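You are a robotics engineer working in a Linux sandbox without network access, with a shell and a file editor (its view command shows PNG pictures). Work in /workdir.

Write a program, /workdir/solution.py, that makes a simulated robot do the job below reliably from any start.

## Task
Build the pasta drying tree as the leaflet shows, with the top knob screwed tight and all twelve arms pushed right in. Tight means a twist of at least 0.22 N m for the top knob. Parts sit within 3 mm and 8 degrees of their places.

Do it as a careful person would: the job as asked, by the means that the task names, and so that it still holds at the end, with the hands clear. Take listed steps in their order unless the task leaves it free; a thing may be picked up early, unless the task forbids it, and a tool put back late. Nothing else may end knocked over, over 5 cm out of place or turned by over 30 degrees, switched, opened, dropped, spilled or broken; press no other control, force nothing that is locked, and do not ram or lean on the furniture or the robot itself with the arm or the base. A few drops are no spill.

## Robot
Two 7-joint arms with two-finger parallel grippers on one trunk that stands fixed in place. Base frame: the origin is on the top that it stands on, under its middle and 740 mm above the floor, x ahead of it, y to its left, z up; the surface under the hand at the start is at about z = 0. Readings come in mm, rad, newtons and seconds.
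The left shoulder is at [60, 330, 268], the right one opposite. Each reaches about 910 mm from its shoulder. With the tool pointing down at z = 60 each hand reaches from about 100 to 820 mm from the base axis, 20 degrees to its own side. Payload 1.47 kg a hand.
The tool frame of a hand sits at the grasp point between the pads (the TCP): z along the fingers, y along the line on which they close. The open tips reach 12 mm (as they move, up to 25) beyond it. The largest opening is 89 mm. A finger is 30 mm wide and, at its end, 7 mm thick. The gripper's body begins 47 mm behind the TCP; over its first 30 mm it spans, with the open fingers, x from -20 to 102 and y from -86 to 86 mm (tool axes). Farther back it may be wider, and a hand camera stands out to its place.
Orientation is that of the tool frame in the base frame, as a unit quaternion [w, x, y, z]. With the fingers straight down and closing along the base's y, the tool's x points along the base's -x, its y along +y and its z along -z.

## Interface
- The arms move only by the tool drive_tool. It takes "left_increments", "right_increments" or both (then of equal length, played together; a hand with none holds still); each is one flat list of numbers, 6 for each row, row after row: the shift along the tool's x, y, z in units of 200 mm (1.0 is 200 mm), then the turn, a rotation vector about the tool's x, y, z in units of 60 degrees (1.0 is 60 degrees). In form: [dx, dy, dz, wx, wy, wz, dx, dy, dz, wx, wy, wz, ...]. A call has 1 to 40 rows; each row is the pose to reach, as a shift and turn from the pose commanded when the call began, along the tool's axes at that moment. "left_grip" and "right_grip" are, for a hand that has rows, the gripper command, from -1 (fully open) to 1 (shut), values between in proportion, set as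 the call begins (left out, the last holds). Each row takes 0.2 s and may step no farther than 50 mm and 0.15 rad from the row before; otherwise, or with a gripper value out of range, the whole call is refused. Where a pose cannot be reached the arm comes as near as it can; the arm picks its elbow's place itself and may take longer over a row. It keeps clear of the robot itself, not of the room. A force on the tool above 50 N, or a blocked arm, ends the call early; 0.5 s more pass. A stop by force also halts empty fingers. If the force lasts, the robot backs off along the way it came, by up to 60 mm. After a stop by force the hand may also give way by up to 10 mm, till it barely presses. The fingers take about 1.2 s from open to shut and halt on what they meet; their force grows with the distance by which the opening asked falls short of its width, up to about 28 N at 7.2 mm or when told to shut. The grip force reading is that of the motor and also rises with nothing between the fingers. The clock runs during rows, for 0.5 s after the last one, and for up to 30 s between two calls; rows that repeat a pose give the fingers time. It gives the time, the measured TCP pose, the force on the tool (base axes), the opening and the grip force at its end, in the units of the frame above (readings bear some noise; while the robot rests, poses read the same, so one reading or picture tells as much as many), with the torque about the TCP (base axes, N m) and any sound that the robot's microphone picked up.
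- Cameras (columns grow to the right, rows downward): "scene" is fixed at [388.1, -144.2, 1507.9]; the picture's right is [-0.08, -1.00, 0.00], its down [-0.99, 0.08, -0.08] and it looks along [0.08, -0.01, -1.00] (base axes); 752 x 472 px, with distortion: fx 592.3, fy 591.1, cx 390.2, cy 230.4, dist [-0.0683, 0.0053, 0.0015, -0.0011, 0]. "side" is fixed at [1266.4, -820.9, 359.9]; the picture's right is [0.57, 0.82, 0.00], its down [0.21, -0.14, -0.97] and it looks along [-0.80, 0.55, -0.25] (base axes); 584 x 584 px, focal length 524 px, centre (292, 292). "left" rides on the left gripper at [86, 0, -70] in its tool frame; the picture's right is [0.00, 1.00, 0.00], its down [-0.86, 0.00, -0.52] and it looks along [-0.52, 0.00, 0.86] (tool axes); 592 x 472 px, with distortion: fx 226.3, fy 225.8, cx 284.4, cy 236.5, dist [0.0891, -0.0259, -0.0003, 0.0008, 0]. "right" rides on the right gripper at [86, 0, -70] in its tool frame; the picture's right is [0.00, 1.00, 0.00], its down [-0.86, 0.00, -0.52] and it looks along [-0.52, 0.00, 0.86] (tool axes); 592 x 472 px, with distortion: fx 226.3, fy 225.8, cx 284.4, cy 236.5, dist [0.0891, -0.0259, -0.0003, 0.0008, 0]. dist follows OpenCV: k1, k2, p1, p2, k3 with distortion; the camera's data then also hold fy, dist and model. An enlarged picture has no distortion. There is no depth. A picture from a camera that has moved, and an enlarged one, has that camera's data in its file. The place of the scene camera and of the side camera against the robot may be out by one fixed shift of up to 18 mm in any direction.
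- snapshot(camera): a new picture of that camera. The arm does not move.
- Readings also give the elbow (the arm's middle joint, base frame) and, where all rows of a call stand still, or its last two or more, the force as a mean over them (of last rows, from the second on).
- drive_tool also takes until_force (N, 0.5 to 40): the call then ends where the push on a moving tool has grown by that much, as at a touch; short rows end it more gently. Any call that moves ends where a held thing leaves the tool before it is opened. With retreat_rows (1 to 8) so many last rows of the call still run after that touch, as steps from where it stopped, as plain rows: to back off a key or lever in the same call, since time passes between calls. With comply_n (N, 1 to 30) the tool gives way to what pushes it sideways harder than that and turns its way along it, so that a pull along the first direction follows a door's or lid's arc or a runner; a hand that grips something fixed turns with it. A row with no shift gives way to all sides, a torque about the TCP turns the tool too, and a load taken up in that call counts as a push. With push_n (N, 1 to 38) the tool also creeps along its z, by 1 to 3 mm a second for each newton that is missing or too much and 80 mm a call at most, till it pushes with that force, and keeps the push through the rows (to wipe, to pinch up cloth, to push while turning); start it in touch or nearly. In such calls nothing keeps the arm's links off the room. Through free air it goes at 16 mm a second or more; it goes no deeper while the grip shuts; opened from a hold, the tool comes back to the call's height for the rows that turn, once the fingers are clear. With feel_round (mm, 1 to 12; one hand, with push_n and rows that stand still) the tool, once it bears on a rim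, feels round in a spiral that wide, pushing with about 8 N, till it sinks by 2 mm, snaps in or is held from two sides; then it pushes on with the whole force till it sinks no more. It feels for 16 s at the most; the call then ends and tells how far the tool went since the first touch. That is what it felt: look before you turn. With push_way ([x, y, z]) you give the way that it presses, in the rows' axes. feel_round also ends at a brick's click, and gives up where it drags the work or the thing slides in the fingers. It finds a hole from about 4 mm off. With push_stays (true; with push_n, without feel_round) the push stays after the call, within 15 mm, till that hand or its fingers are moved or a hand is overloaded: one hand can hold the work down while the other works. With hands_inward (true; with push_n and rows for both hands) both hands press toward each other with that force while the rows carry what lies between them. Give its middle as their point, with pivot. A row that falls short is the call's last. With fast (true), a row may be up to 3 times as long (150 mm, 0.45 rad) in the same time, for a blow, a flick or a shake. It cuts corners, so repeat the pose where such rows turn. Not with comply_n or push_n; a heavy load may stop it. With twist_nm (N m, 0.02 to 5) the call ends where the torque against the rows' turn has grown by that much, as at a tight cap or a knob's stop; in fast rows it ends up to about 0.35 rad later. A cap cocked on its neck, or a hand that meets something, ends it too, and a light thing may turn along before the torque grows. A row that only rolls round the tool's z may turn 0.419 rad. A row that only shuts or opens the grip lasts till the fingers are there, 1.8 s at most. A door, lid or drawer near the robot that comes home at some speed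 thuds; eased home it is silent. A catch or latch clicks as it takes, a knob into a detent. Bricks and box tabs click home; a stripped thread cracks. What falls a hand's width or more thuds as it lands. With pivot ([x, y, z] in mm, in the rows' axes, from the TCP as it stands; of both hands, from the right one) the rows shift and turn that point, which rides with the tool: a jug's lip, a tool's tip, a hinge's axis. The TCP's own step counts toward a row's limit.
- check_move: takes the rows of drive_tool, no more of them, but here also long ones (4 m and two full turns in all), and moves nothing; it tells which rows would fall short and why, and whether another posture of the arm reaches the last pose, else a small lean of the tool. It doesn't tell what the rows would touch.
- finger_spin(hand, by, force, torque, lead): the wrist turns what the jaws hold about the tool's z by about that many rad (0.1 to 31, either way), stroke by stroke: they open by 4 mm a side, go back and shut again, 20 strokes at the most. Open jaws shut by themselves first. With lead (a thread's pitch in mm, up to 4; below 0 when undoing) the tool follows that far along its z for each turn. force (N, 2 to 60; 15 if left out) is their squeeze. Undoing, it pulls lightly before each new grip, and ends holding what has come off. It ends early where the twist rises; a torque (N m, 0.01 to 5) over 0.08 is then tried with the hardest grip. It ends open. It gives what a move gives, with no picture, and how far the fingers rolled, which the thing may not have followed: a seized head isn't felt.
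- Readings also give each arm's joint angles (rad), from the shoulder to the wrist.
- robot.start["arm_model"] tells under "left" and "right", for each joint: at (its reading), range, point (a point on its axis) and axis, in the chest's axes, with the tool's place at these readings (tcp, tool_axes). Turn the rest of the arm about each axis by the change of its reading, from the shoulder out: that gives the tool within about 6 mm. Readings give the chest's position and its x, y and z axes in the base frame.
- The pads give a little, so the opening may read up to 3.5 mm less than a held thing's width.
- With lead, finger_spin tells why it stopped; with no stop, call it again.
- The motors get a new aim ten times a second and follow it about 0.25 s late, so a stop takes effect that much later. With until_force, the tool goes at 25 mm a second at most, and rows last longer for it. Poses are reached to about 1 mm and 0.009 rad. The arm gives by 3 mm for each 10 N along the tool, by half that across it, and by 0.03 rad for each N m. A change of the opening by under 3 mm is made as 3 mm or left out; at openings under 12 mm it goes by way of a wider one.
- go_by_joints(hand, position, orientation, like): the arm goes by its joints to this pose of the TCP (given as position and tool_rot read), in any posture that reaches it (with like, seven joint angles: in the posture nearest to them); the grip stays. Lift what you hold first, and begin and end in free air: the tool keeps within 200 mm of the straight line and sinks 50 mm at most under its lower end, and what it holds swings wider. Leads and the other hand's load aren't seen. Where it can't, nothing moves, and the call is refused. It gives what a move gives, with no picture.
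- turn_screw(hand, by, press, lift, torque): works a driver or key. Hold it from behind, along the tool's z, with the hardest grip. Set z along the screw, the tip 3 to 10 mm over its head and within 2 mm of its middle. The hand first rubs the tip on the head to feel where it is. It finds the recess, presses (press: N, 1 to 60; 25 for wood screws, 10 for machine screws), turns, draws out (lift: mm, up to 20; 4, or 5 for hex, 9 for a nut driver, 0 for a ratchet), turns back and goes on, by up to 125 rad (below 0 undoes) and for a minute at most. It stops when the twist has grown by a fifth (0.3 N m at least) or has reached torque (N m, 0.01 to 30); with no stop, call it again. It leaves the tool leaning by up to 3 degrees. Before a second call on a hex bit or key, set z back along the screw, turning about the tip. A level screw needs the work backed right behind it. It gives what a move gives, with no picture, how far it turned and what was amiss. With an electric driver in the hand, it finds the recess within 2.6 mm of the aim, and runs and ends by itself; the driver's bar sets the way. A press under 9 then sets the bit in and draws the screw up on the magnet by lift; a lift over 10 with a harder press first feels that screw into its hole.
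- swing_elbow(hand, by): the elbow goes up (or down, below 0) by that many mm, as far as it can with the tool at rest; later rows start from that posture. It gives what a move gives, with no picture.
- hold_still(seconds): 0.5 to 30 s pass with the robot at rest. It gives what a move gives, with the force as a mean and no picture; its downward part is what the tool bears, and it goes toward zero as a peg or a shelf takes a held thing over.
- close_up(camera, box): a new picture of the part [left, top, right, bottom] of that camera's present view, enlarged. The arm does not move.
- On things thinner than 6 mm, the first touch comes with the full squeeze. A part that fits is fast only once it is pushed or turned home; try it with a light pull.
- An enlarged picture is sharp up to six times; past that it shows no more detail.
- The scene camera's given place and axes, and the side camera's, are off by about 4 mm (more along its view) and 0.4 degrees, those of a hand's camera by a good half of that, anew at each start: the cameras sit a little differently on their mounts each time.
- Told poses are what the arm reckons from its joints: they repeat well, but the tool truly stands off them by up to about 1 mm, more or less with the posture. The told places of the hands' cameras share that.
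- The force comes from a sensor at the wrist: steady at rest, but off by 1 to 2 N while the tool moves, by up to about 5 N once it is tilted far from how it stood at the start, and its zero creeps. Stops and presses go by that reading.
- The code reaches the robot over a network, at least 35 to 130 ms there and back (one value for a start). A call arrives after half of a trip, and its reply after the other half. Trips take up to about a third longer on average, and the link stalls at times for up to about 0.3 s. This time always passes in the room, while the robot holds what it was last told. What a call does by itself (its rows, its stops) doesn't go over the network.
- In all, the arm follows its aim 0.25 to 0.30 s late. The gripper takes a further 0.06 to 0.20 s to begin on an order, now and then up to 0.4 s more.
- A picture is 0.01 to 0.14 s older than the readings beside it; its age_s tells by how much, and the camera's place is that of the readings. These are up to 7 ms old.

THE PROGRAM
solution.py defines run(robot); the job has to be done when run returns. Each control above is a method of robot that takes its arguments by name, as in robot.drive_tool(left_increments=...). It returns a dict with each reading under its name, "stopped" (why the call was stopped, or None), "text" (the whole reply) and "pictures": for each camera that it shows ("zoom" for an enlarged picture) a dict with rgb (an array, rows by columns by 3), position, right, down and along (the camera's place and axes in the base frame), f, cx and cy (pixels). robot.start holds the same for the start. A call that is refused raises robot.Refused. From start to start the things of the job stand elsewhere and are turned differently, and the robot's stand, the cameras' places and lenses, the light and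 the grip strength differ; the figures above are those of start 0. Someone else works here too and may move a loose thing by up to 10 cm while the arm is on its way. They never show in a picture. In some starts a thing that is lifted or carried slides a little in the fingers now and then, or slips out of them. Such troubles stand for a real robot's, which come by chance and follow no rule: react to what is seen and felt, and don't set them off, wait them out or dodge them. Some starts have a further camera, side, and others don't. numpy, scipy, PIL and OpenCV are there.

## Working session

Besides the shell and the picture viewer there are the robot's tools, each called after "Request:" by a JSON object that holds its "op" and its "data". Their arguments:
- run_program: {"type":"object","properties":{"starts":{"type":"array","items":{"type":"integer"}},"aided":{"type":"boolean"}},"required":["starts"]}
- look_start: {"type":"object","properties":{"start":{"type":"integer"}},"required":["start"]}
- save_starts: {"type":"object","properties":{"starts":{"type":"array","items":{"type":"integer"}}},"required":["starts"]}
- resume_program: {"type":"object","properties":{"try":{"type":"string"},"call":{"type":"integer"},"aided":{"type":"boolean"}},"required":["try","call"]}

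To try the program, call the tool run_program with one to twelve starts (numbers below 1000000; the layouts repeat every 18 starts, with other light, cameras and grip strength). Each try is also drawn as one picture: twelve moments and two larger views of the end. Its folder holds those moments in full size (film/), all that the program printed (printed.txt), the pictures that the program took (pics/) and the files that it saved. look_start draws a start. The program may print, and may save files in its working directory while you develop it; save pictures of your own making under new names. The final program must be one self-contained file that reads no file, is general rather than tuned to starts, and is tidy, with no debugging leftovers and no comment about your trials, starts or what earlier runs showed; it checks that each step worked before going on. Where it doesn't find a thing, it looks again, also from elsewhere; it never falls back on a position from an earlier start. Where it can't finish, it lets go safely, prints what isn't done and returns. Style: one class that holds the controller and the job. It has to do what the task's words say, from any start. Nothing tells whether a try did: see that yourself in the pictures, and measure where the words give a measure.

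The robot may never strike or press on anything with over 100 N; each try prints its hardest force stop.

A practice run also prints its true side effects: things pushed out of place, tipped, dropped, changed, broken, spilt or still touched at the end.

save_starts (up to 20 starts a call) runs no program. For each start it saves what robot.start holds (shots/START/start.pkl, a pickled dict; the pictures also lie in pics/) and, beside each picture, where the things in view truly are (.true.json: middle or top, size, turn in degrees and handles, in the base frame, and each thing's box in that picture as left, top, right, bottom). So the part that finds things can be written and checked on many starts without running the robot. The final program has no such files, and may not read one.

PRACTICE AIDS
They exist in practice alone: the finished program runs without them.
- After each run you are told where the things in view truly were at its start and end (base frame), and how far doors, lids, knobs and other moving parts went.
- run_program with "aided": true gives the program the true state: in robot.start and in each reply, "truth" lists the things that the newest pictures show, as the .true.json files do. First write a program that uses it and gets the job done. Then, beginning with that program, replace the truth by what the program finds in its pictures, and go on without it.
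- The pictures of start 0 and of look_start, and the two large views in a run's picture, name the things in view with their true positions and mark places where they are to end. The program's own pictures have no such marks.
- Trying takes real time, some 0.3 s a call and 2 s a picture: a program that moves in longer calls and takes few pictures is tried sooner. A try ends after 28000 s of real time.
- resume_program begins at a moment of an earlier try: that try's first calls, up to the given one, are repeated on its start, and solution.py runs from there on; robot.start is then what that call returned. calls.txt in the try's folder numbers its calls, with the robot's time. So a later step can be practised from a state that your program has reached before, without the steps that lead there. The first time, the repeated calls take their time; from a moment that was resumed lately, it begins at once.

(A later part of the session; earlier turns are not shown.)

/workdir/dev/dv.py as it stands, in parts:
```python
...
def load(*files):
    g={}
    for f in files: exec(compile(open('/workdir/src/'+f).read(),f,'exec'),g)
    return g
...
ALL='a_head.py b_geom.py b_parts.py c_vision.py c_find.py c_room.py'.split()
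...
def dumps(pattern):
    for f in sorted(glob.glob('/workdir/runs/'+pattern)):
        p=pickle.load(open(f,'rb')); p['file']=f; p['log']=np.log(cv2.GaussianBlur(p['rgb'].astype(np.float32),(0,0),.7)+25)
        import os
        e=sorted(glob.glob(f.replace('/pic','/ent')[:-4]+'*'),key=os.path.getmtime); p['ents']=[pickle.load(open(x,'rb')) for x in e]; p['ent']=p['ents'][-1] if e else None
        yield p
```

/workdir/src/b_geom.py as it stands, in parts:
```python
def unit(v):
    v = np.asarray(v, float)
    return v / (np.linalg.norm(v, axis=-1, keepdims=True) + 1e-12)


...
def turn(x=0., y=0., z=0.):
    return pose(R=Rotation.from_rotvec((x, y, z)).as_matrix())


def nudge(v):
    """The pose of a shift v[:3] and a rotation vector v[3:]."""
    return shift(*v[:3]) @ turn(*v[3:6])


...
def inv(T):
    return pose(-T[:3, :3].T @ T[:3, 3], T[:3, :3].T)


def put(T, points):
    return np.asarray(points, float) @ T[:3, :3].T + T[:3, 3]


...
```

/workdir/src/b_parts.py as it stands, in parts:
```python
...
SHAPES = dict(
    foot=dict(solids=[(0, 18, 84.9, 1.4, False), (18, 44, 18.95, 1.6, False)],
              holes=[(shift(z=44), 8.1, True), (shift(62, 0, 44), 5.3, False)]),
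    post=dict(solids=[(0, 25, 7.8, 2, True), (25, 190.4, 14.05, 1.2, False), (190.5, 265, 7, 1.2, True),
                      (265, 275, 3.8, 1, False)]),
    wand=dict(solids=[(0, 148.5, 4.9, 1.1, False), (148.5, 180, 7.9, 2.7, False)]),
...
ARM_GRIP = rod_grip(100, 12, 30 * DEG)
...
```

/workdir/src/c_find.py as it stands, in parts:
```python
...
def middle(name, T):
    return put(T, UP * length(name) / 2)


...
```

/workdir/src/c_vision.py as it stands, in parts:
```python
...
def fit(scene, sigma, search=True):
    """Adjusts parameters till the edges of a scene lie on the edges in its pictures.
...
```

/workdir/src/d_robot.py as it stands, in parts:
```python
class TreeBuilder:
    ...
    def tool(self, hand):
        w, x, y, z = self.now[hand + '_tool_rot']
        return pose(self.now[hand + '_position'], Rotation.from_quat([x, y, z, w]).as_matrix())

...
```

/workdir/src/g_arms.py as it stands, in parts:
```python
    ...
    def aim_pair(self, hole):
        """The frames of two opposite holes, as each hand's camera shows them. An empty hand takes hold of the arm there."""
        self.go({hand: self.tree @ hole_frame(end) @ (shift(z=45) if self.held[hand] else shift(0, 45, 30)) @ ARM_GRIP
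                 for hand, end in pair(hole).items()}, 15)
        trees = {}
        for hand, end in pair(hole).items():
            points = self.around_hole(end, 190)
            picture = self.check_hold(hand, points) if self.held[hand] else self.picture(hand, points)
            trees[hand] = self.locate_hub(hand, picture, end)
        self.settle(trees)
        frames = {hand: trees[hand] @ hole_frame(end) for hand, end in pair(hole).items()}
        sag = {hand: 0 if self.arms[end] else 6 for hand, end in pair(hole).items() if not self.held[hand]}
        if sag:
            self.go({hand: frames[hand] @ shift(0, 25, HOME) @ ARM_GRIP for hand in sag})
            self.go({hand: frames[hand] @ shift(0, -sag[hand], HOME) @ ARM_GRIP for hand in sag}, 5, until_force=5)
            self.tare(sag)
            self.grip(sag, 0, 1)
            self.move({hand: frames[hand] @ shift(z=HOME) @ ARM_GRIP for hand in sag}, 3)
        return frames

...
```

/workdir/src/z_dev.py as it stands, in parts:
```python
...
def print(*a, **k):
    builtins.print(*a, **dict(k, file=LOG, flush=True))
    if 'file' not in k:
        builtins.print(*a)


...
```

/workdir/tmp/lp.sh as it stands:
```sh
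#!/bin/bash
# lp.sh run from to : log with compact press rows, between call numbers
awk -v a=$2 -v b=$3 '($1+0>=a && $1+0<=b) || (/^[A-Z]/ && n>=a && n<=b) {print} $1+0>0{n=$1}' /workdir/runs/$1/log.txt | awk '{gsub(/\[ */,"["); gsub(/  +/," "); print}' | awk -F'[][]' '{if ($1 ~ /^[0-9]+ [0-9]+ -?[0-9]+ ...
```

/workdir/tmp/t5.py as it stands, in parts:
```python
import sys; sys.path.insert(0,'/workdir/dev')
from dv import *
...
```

View /workdir/tmp/m.jpg

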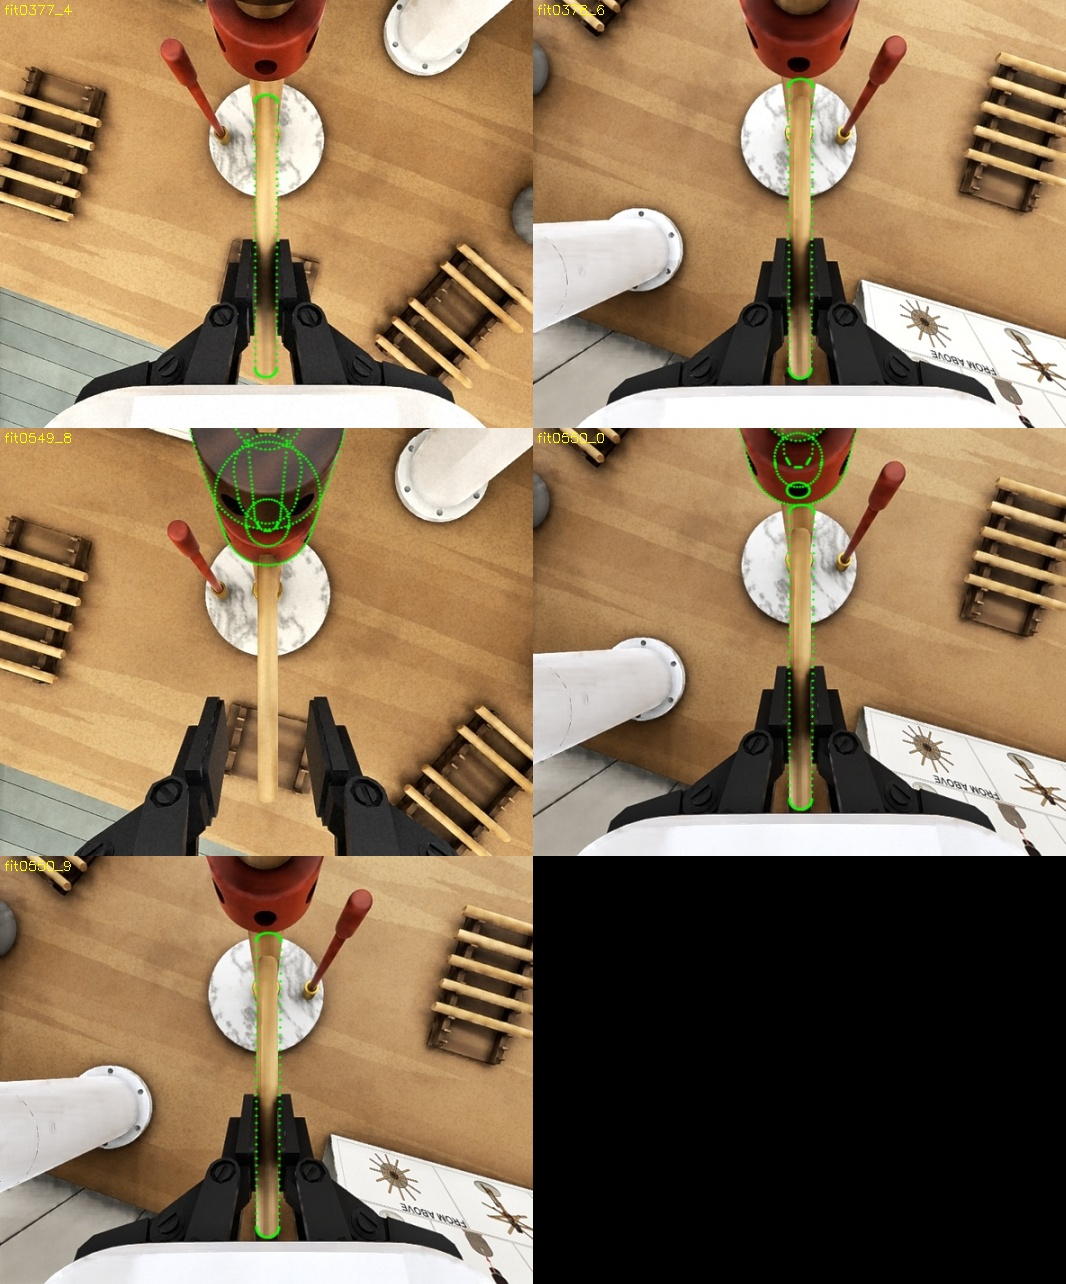

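```bash
cd /workdir; cat > tmp/t6.py <<'E'
import sys; sys.path.insert(0,'/workdir/dev')
from dv import *
from types import SimpleNamespace as NS
G=NS(**load(*ALL))
for p in dumps('02[1-4]_start40/pic0*.pkl'):
    if p['by']!='check_hold' or p['n']>900: continue
    name,hold=p['held']; T=p['tool']@hold
    t=min((t for t in p['truth'] if 'arm' in t['name']),key=lambda t:np.linalg.norm(t['centre']-G.middle('arm',T)))
    print(p['file'][14:],p['hand'],G.put(G.inv(p['tool']@G.inv(G.ARM_GRIP)),t['centre']),G.put(G.ARM_GRIP@hold,[0,0,75]),t['size'],{k:v for k,v in t.items() if k not in('name','centre','size')})
E
python3 tmp/t6.py; python3 - <<'E'
import pickle,cv2,numpy as np
a=[pickle.load(open(f'/workdir/runs/{f}.pkl','rb'))['rgb'] for f in ('022_start40/pic0378','024_start40/pic0378','023_start40/pic0378')]
print([x.shape for x in a])
cv2.imwrite('/workdir/tmp/m.jpg',np.hstack([cv2.resize(x[40:440,230:350],None,fx=2.5,fy=2.5,interpolation=cv2.INTER_CUBIC) for x in a])[...,::-1])
E
```

```text
021_start40/pic0385.pkl left [ 0.22 -3.2  74.81] [-0.06 -3.21 74.72] [150.0, 12.0, 12.0] {'yaw': -115.0, 'tilt': 5, 'foot_top_z': [213.0, 226.0]}
021_start40/pic0386.pkl right [ 0.28 -1.76 73.66] [-0.02 -0.84 74.45] [150.0, 12.0, 12.0] {'yaw': -114.0, 'tilt': 5, 'foot_top_z': [215.0, 228.0]}
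021_start40/pic0451.pkl right [-0.13 -1.27 73.31] [ 0.2  -0.92 74.53] [150.0, 12.0, 12.0] {'yaw': -115.0, 'tilt': 6, 'foot_top_z': [214.0, 228.0]}
022_start40/pic0377.pkl left [-0.44 -3.57 74.55] [-0.06 -3.21 74.73] [150.0, 12.0, 12.0] {'yaw': -114.0, 'tilt': 5, 'foot_top_z': [214.0, 227.0]}
022_start40/pic0378.pkl right [-0.23 -1.92 74.43] [ 0.07 -1.01 74.63] [150.0, 12.0, 12.0] {'yaw': -114.0, 'tilt': 9, 'foot_top_z': [213.0, 229.0]}
023_start40/pic0376.pkl left [ 0.39 -1.07 74.26] [-0.03 -1.21 74.21] [150.0, 12.0, 12.0] {'yaw': -114.0, 'tilt': 5, 'foot_top_z': [215.0, 228.0]}
023_start40/pic0377.pkl right [ 0.35 -1.   73.97] [-0.02 -1.14 74.76] [150.0, 12.0, 12.0] {'yaw': -114.0, 'tilt': 6, 'foot_top_z': [215.0, 229.0]}
024_start40/pic0377.pkl left [-0.12 -2.1  74.52] [ 0.02 -2.83 74.56] [150.0, 12.0, 12.0] {'yaw': -115.0, 'tilt': 6, 'foot_top_z': [214.0, 227.0]}
024_start40/pic0378.pkl right [ 0.32 -3.41 74.42] [ 0.01 -1.09 75.76] [150.0, 12.0, 12.0] {'yaw': -114.0, 'tilt': 11, 'foot_top_z': [209.0, 228.0]}
024_start40/pic0550.pkl right [ 0.83 -4.31 74.62] [ 0.3   2.9  72.85] [150.0, 12.0, 12.0] {'yaw': -115.0, 'tilt': 12, 'foot_top_z': [207.0, 231.0]}
024_start40/pic0822.pkl right [ 0.35 -6.01 74.29] [ 0.41  4.65 72.78] [150.0, 12.0, 12.0] {'yaw': -115.0, 'tilt': 13, 'foot_top_z': [203.0, 231.0]}Traceback (most recent call last):
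  File "<stdin>", line 2, in <module>
FileNotFoundError: [Errno 2] No such file or directory: '/workdir/runs/023_start40/pic0378.pkl'
```

View /workdir/tmp/m.jpg

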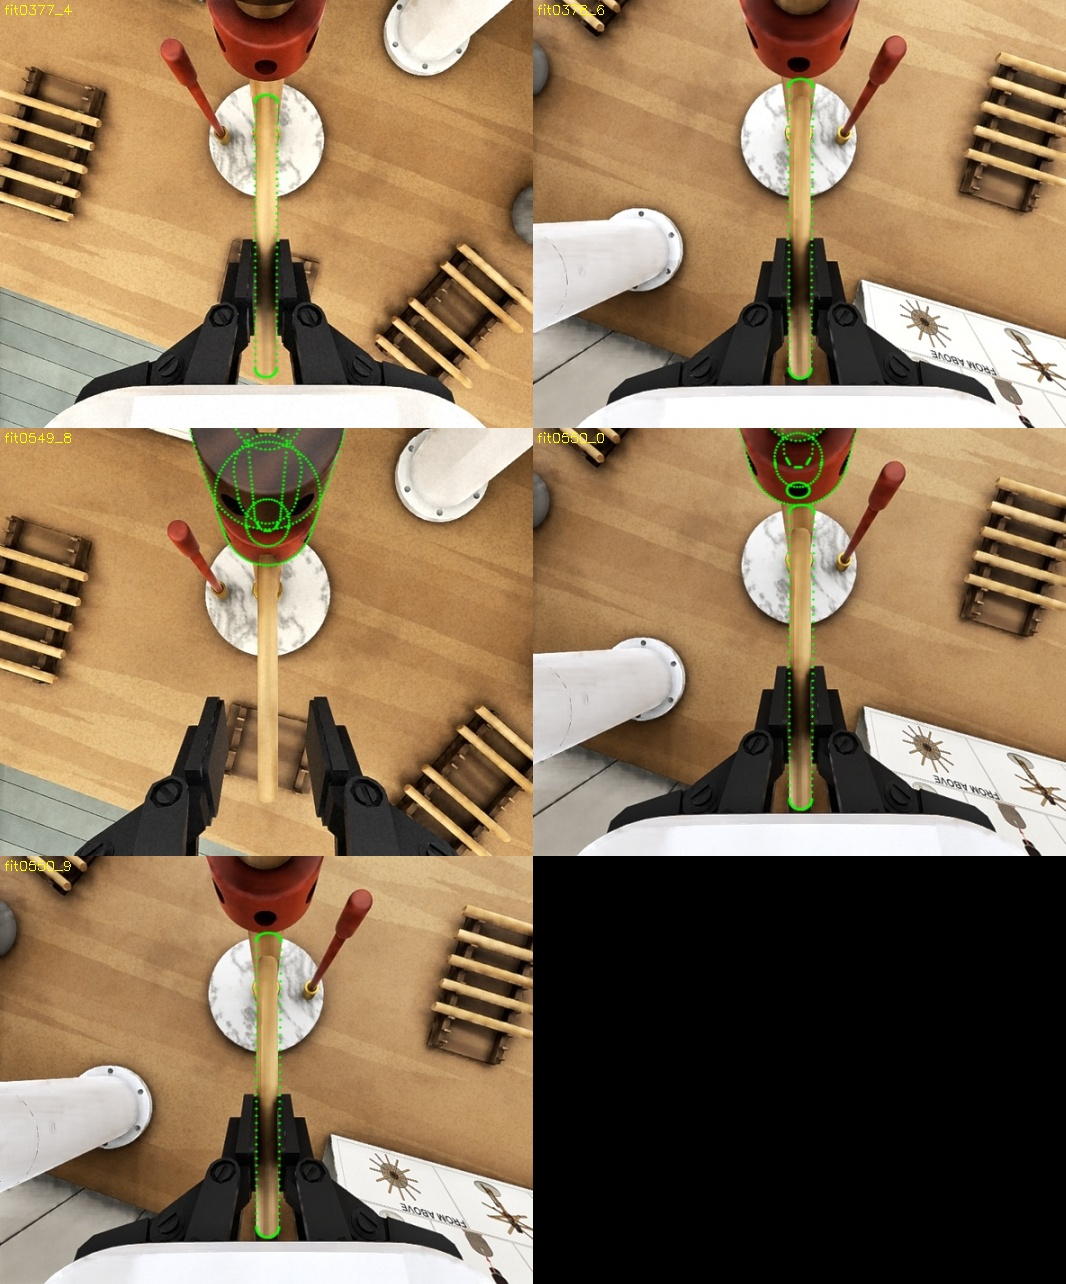

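```bash
cd /workdir; rm -f tmp/m.jpg; cat > tmp/t7.py <<'E'
import sys; sys.path.insert(0,'/workdir/dev')
from dv import *
from types import SimpleNamespace as NS
G=NS(**load(*ALL))
seen=set()
for p in dumps('017_*/pic0*.pkl'):
    if p['by']!='check_hold': continue
    name,hold=p['held']; key=(p['file'][:28],name,p['hand'])
    if key in seen: continue
    seen.add(key); tool=p['tool']
    def moved(x): return G.nudge(np.r_[x[:5],0])@hold@G.turn(z=x[5])
    out=[]
    for sg,se in (([.5,.3,.5,.004,.003,.08],True),([4,.6,4,.015,.06,.1],False),([4,.6,4,.015,.06,.1],True)):
        x,sh=G.fit(lambda x:[(G.SHAPES[name],tool@moved(x),p)],sg,se)
        d=(tool@moved(x)-tool@hold)[:3,3]; a=G.unit((tool@hold-p['eye'])[:3,3]*(1,1,0))
        out.append('%.2f %5.1f %5.1f %5.1f %4.1f %5.1f |'%(sh[0],d@a,np.cross(a,d)[2],d[2],np.degrees(np.hypot(*x[3:5])),np.degrees(x[5])))
    t=[t for t in p['truth'] if name in t['name']]
    e=''
    if t:
        d=t[0]['centre']-G.middle(name,tool@hold); e='%5.1f %5.1f %5.1f'%(d@a,np.cross(a,d)[2],d[2])+' tilt %s'%t[0].get('tilt')
    print(p['file'][23:25],p['n'],name.ljust(6),*out,e)
E
python3 tmp/t7.py
```

```text
36 64 post   0.32  -0.2   0.3  -0.1  0.1  -2.5 | 0.35  -1.6   0.3   0.3  1.2   0.9 | 0.77  -2.7   0.7  -3.1  1.9  -6.2 |   2.5   0.1  -3.4 tilt 2
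36 90 wand   0.40  -0.1   0.7  -0.1  0.2  -0.0 | 0.44   1.5   0.9  -0.6  0.5   0.0 | 1.00   8.9   1.2   5.5  3.8   0.0 |  -0.2  -0.1 -22.1 tilt 178
36 135 cherry 0.91  -0.1   0.1   0.2  0.1   0.4 | 0.97  -0.1   0.1   0.2  0.3   0.4 | 0.97  -0.1   0.1   0.2  0.3   0.4 |  -0.6  -0.1  -0.1 tilt 0
36 155 spacer 0.93  -0.5  -0.0   0.7  0.2  -0.0 | 0.93  -0.4  -0.0   0.7  0.5   0.0 | 0.93  -0.4  -0.0   0.7  0.5   0.0 |  -0.1  -0.4  -0.4 tilt 1
36 177 spacer 0.97  -0.3   0.2   0.2  0.0  -0.0 | 0.99  -0.6   0.2   0.4  0.1   0.0 | 0.99  -0.6   0.2   0.4  0.1   0.0 |   0.1   0.5   0.2 tilt 0
36 197 walnut 0.93  -0.1   0.2   0.2  0.1   0.5 | 0.93  -0.1   0.2   0.2  0.3   0.6 | 0.93  -0.1   0.2   0.2  0.3   0.6 |   0.2   0.2   0.2 tilt 0
36 243 knob   0.97   0.2   0.2   0.6  0.1  -0.0 | 0.95  -0.1   0.3   0.9  0.3   0.0 | 0.95  -0.1   0.3   0.9  0.3   0.0 | 
37 72 spacer 0.95  -0.0   0.2   0.3  0.1  -0.0 | 0.96  -0.1   0.1   0.3  0.2   0.0 | 0.96  -0.1   0.1   0.3  0.2   0.0 |  -0.7   0.2  -1.2 tilt 0
37 119 post   0.84  -0.0  -0.5   0.2  0.2  -0.2 | 0.91  -1.2  -0.6   1.2  0.6  -0.6 | 0.82   1.2  -0.8  -1.3  1.3  -1.6 |   0.2   0.1   1.1 tilt 1
37 147 wand   0.98   0.0  -0.2  -0.1  0.1   0.0 | 0.98   1.8  -0.2  -1.1  1.2   0.0 | 0.98   1.9  -0.2  -1.1  1.2   0.0 |  -0.2  -0.4   0.7 tilt 1
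37 330 cherry 0.96   0.1   0.0   0.4  0.1  -0.3 | 0.95   0.0  -0.0   0.4  0.3  -0.3 | 0.95   0.0  -0.0   0.4  0.3  -0.3 |   0.3   0.4  -0.8 tilt 0
37 369 walnut 0.95  -0.6   0.1   1.0  0.1  -0.4 | 0.93  -0.6   0.1   1.0  0.2  -0.4 | 0.93  -0.6   0.1   1.0  0.2  -0.4 |  -0.8  -0.2  -0.2 tilt 0
39 37 post   0.79  -0.7   0.3  -0.7  0.1  -0.7 | 0.80  -0.5   0.3  -0.8  0.3  -0.8 | 0.81  -0.4   0.3  -0.9  0.3  -0.6 |   0.2   0.2  -1.8 tilt 0
39 62 wand   1.00  -0.1   0.0  -0.2  0.0   0.0 | 1.00   1.4   0.0  -1.1  1.1   0.0 | 1.00   1.4   0.0  -1.1  1.1   0.0 |  -0.8  -0.1  -0.9 tilt 0
39 82 cherry 0.93  -0.1   0.1   0.2  0.1   5.6 | 0.94  -0.0   0.1   0.2  0.3   5.5 | 0.93  -0.0   0.1   0.2  0.3   5.6 |  -0.7  -0.2   0.5 tilt 0
40 121 post   0.85  -0.1  -0.3  -0.1  0.2  -1.9 | 0.91  -0.0  -0.4  -0.2  0.5  -2.1 | 0.91  -0.0  -0.4  -0.2  0.5  -2.1 |   0.7   0.6  -1.5 tilt 1
40 151 wand   1.00  -0.1  -0.4  -0.2  0.2   0.0 | 1.00   1.0  -0.5  -0.8  1.0   0.0 | 1.00   1.0  -0.5  -0.8  1.0   0.0 |  -0.1  -0.2  -0.4 tilt 0
40 204 cherry 0.94   0.0   0.1   0.3  0.1  -2.5 | 0.96   0.1   0.1   0.3  0.3  -2.6 | 0.96   0.1   0.1   0.3  0.3  -2.6 |   0.0  -0.5  -0.3 tilt 0
40 234 spacer 0.97  -0.1   0.1   0.1  0.0  -0.0 | 0.99  -0.0   0.1   0.1  0.3   0.0 | 0.99  -0.0   0.1   0.1  0.3   0.0 |  -0.7  -0.0   0.0 tilt 0
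40 253 walnut 0.94  -0.4   0.2   0.3  0.1  -0.9 | 0.94  -0.3   0.2   0.3  0.3  -0.9 | 0.94  -0.3   0.2   0.3  0.3  -0.9 |  -0.7   0.2   0.1 tilt 0
40 280 knob   0.35   0.0   0.1   0.0  0.0  -0.0 | 0.38   0.2   0.2  -0.0  0.4  -0.0 | 0.54   0.0  -1.0   9.5  1.9  -0.0 | 
41 83 post   0.88  -0.3   0.5  -0.2  0.2  -1.3 | 0.89  -0.2   0.6  -0.3  0.3  -1.1 | 0.89  -0.2   0.6  -0.3  0.3  -1.1 |   0.3   0.1  -0.2 tilt 1
42 48 post   0.77  -0.3   0.2  -0.5  0.1  -1.3 | 0.89   2.3   0.2  -2.8  0.6  -0.6 | 0.88   2.2   0.2  -2.8  0.6  -0.7 |   0.1  -0.0  -0.7 tilt 0
42 91 wand   0.88   0.3   0.0   0.1  0.0   0.0 | 0.94   0.7  -0.0  -0.8  1.2  -0.0 | 0.94   0.7  -0.0  -0.8  1.2  -0.0 |   0.1   0.3   1.1 tilt 90
43 54 post   0.73  -0.1  -0.1  -0.1  0.1  -1.0 | 0.77   0.1  -0.2   0.0  0.6  -1.4 | 0.70  -1.5  -0.2   0.2  1.4  -1.0 |   0.0  -0.4   0.4 tilt 0
43 81 wand   1.00  -0.1   0.2  -0.2  0.1   0.0 | 0.98   1.6   0.2  -1.2  1.0   0.0 | 1.00   1.6   0.2  -1.2  1.0   0.0 |  -0.6  -0.1  -0.1 tilt 0
43 117 cherry 0.96  -0.5   0.1   0.4  0.1   3.7 | 0.95  -0.6   0.2   0.5  0.2   3.8 | 0.95  -0.6   0.2   0.5  0.2   3.8 |  -1.0   0.8   0.5 tilt 0
43 141 spacer 0.99  -0.2   0.1   0.3  0.0  -0.0 | 1.00  -0.5   0.2   0.6  0.1   0.0 | 1.00  -0.5   0.2   0.6  0.1   0.0 |  -0.8  -0.8  -0.0 tilt 0
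43 159 walnut 0.92  -0.2   0.1   0.2  0.0   6.7 | 0.78  -0.2   0.1   0.3  0.1   2.0 | 0.92  -0.2   0.1   0.3  0.1   6.7 |  -0.1  -0.2  -0.4 tilt 0
43 192 knob   0.79   0.2   0.1   0.1  0.0   0.0 | 0.92   0.8   0.0  -0.9  0.3   0.0 | 0.92   0.8   0.0  -0.9  0.3   0.0 | 
44 67 post   0.91  -0.2   0.2  -0.3  0.1  -1.0 | 0.89  -0.0   0.2  -0.7  0.6  -0.5 | 0.89  -0.0   0.2  -0.7  0.6  -0.5 |  -0.1   0.2   0.2 tilt 0
44 91 wand   1.00   0.0   0.0  -0.1  0.0   0.0 | 0.98   1.7   0.0  -1.1  1.0   0.0 | 0.98   1.7   0.0  -1.1  1.0   0.0 |  -0.5   0.2  -0.2 tilt 0
44 225 cherry 0.90   0.3   0.1   0.2  0.1   0.5 | 0.90   0.3   0.1   0.2  0.2   0.5 | 0.90   0.3   0.1   0.2  0.2   0.5 |   0.4   0.1   0.3 tilt 0
46 97 post   0.69  -1.5   0.0  -0.9  0.2  -0.4 | 0.91  -2.8   0.0  -0.4  1.5  -0.8 | 0.92  -2.8   0.0  -0.4  1.5  -0.8 |  -0.4   0.1   1.1 tilt 1
46 123 wand   1.00   0.1  -0.0  -0.1  0.0   0.0 | 1.00   2.5   0.0  -1.4  1.3   0.0 | 1.00   2.4   0.0  -1.4  1.3   0.0 |   0.0  -0.3   0.7 tilt 0
46 142 cherry 0.95   0.5   0.0   0.3  0.1   0.6 | 0.95   0.5   0.0   0.3  0.2   0.6 | 0.95   0.5   0.0   0.3  0.2   0.6 |   0.8   0.2   0.1 tilt 0
46 163 spacer 0.99   0.0   0.1   0.2  0.0  -0.0 | 0.99  -0.1   0.1   0.3  0.2   0.0 | 0.99  -0.1   0.1   0.3  0.2   0.0 |  -0.4   0.1  -0.4 tilt 0
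46 182 walnut 0.97  -0.4   0.0   0.2  0.1  -0.6 | 0.97  -0.4   0.0   0.3  0.2  -0.6 | 0.97  -0.4   0.0   0.3  0.2  -0.6 |  -0.8   0.5  -0.2 tilt 0
46 212 knob   0.92  -0.0   0.1   0.3  0.0  -0.0 | 0.92  -0.3   0.1   0.5  0.3   0.0 | 0.92  -0.3   0.1   0.5  0.3   0.0 | 
```

```bash
cd /workdir; tmp/lp.sh 017_start40 281 343 150 | grep -v "^[0-9]* [0-9]* !" | cut -c1-130 | tail -32; echo; tmp/lp.sh 017_start44 88 130 150 | head -30
```

```text
285 437 stroke 0 [353.6 -281.7 326.8] [-1.11 -1.08 0.72 2.28 0.63 1.73 1.83] [0.3 0. -0.3] -0.01 35.0 None
289 447 stroke 1 [354.1 -281.1 329. ] [-1.03 -1.02 0.7 2.28 0.59 1.68 1.6 ] [-1. 1. 6.6] 0.03 35.7 None
293 458 stroke 2 [353.3 -281.6 325.8] [-1.02 -1.01 0.7 2.29 0.58 1.68 1.6 ] [-0.5 1. 0. ] 0.03 35.3 None
297 469 stroke 3 [353.9 -280.9 325.2] [-1.02 -1.01 0.71 2.28 0.58 1.68 1.59] [-1.1 1.3 2.2] 0.04 35.3 None
301 480 stroke 4 [354.3 -281.7 324.4] [-1.02 -1.01 0.71 2.29 0.58 1.67 1.6 ] [-1.3 1.7 2.8] 0.04 35.3 None
305 491 stroke 5 [353.7 -281.6 323.6] [-1.01 -1.01 0.7 2.29 0.58 1.67 1.61] [-1.2 1.5 2.2] 0.07 35.3 None
309 502 stroke 6 [354.2 -281.2 322.9] [-1.01 -1. 0.71 2.29 0.58 1.66 1.61] [-1.3 1.4 2.5] 0.02 35.3 None
313 514 stroke 7 [354.4 -281.1 321.9] [-1. -1. 0.7 2.29 0.58 1.66 1.59] [-1.1 1.9 1.6] 0.03 35.3 None
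317 522 stroke 8 [353. -282. 320.8] [-0.25 -0.7 0.31 2.35 0.17 1.43 -0.64] [-1.7 0.4 -0.2] -0.13 35.3 stopped in row 6 (right hand
318 523 0.08 -0.63 320.8
319 525 0.14 -0.62 320.8
320 526 0.15 -0.6 320.9
321 527 0.18 -0.58 320.9
322 528 0.2 -0.56 320.9
323 530 0.21 -0.55 320.9
324 531 0.23 -0.53 320.7
325 532 0.25 -0.51 320.6
326 534 0.27 -0.5 320.6
327 535 0.27 -0.48 320.6
328 536 0.29 -0.46 320.7
329 537 0.3 -0.45 320.6
333 543 stroke 9 [353.1 -282.5 320.6] [0.12 -0.66 0.04 2.36 0. 1.41 -1.9 ] [0.1 0.8 -0.1] -0.34 35.7 stopped in row 2 (right hand)
334 544 -0.13 -1.89 320.6
335 546 -0.0 -1.87 320.6
336 547 -0.01 -1.85 320.6
337 548 0.0 -1.84 320.6
338 549 -0.0 -1.82 320.6
339 550 0.05 -1.8 320.6
340 552 0.22 -1.78 320.6
341 553 0.36 -1.77 320.6
343 556 == push in 12 arms cpu 67 real 679
343 556 end cpu 67 real 679

91 126 hold right wand [-0.03 -0.03 0.09] [0.01 -0.02 0. ] [0.88] [1.21 0.02 2.3 ] [0.02 -1.43 0. ] [0.98]
91 126 locate right [1.59 0.76 -0.06] [-0. 0. -0.] [0.52 0.98]
95 131 ! drive_tool stopped in row 6 (right hand): the force on the tool changed by as much as was asked
95 131 seat wand -1.96 24.04 [0. 0.2 1. ]
95 131 6  -0.8 -0.3 -2.  | 0. 0.4 0.8
96 132 6  -0.7 0.1 -2.2 | -0.4 -0.7 5.5
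97 133 6  -0.4 -0.3 -2.2 | 0.3 -1. 5.8
98 134 6  -0.2 -0.5 -2.2 | 1.2 -0.8 6.3
99 135 6  -0.7 0.2 -2.1 | -1.5 -0.4 5.4
100 136 6  -1. 0.4 -2.  | -0.2 0.1 5.2
100 136 0  -1. 0.4 -2.  | -0.2 0.1 5.2
101 137 0  0.2 -0.2 -1.6 | -0.2 0.3 0. 
103 139 hold right wand [-0.03 0.01 0.06] [-0.01 -0.01 0. ] [0.96] [0.85 0.05 0.94] [0.01 -0.88 0. ] [1.]
103 139 locate right [1.42 0.77 -0.11] [-0. 0. -0.] [0.53 0.96]
107 144 ! drive_tool stopped in row 6 (right hand): the force on the tool changed by as much as was asked
107 144 seat wand -2.04 23.96 [-0.4 0.4 1. ]
107 144 6  0. 1. -2. | 0.3 -0. 0.8
108 145 6  0.2 0.6 -2.2 | 0.7 -0.1 5.6
109 146 6  0.1 0.7 -2.1 | 1.9 1. 5.7
110 147 6  -0. 0.7 -2.2 | 1.3 1.1 5.6
111 148 6  -0.6 -0.1 -2.1 | -0. -0.1 5.2
112 149 6  -1.2 -0. -2.5 | 1. 0.8 5.4
112 149 0  -1.2 -0. -2.5 | 1. 0.8 5.4
113 150 0  0.6 -0.3 -1.5 | 0. 0.1 0.1
115 151 hold right wand [0.03 0.04 0.06] [-0.03 -0. 0. ] [1.] [0.78 0.05 0.63] [-0.03 -0.72 0. ] [1.]
115 151 locate right [1.55 0.84 -0.04] [-0. 0. -0.] [0.52 1. ]
119 156 ! drive_tool stopped in row 6 (right hand): the force on the tool changed by as much as was asked
119 156 seat wand -2.44 23.56 [-0.2 0.5 0.9]
119 156 6  0.1 0.2 -2.4 | 0.1 0.2 0.5
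120 157 6  0.3 0.1 -2.5 | 0.4 0.6 5.4
```

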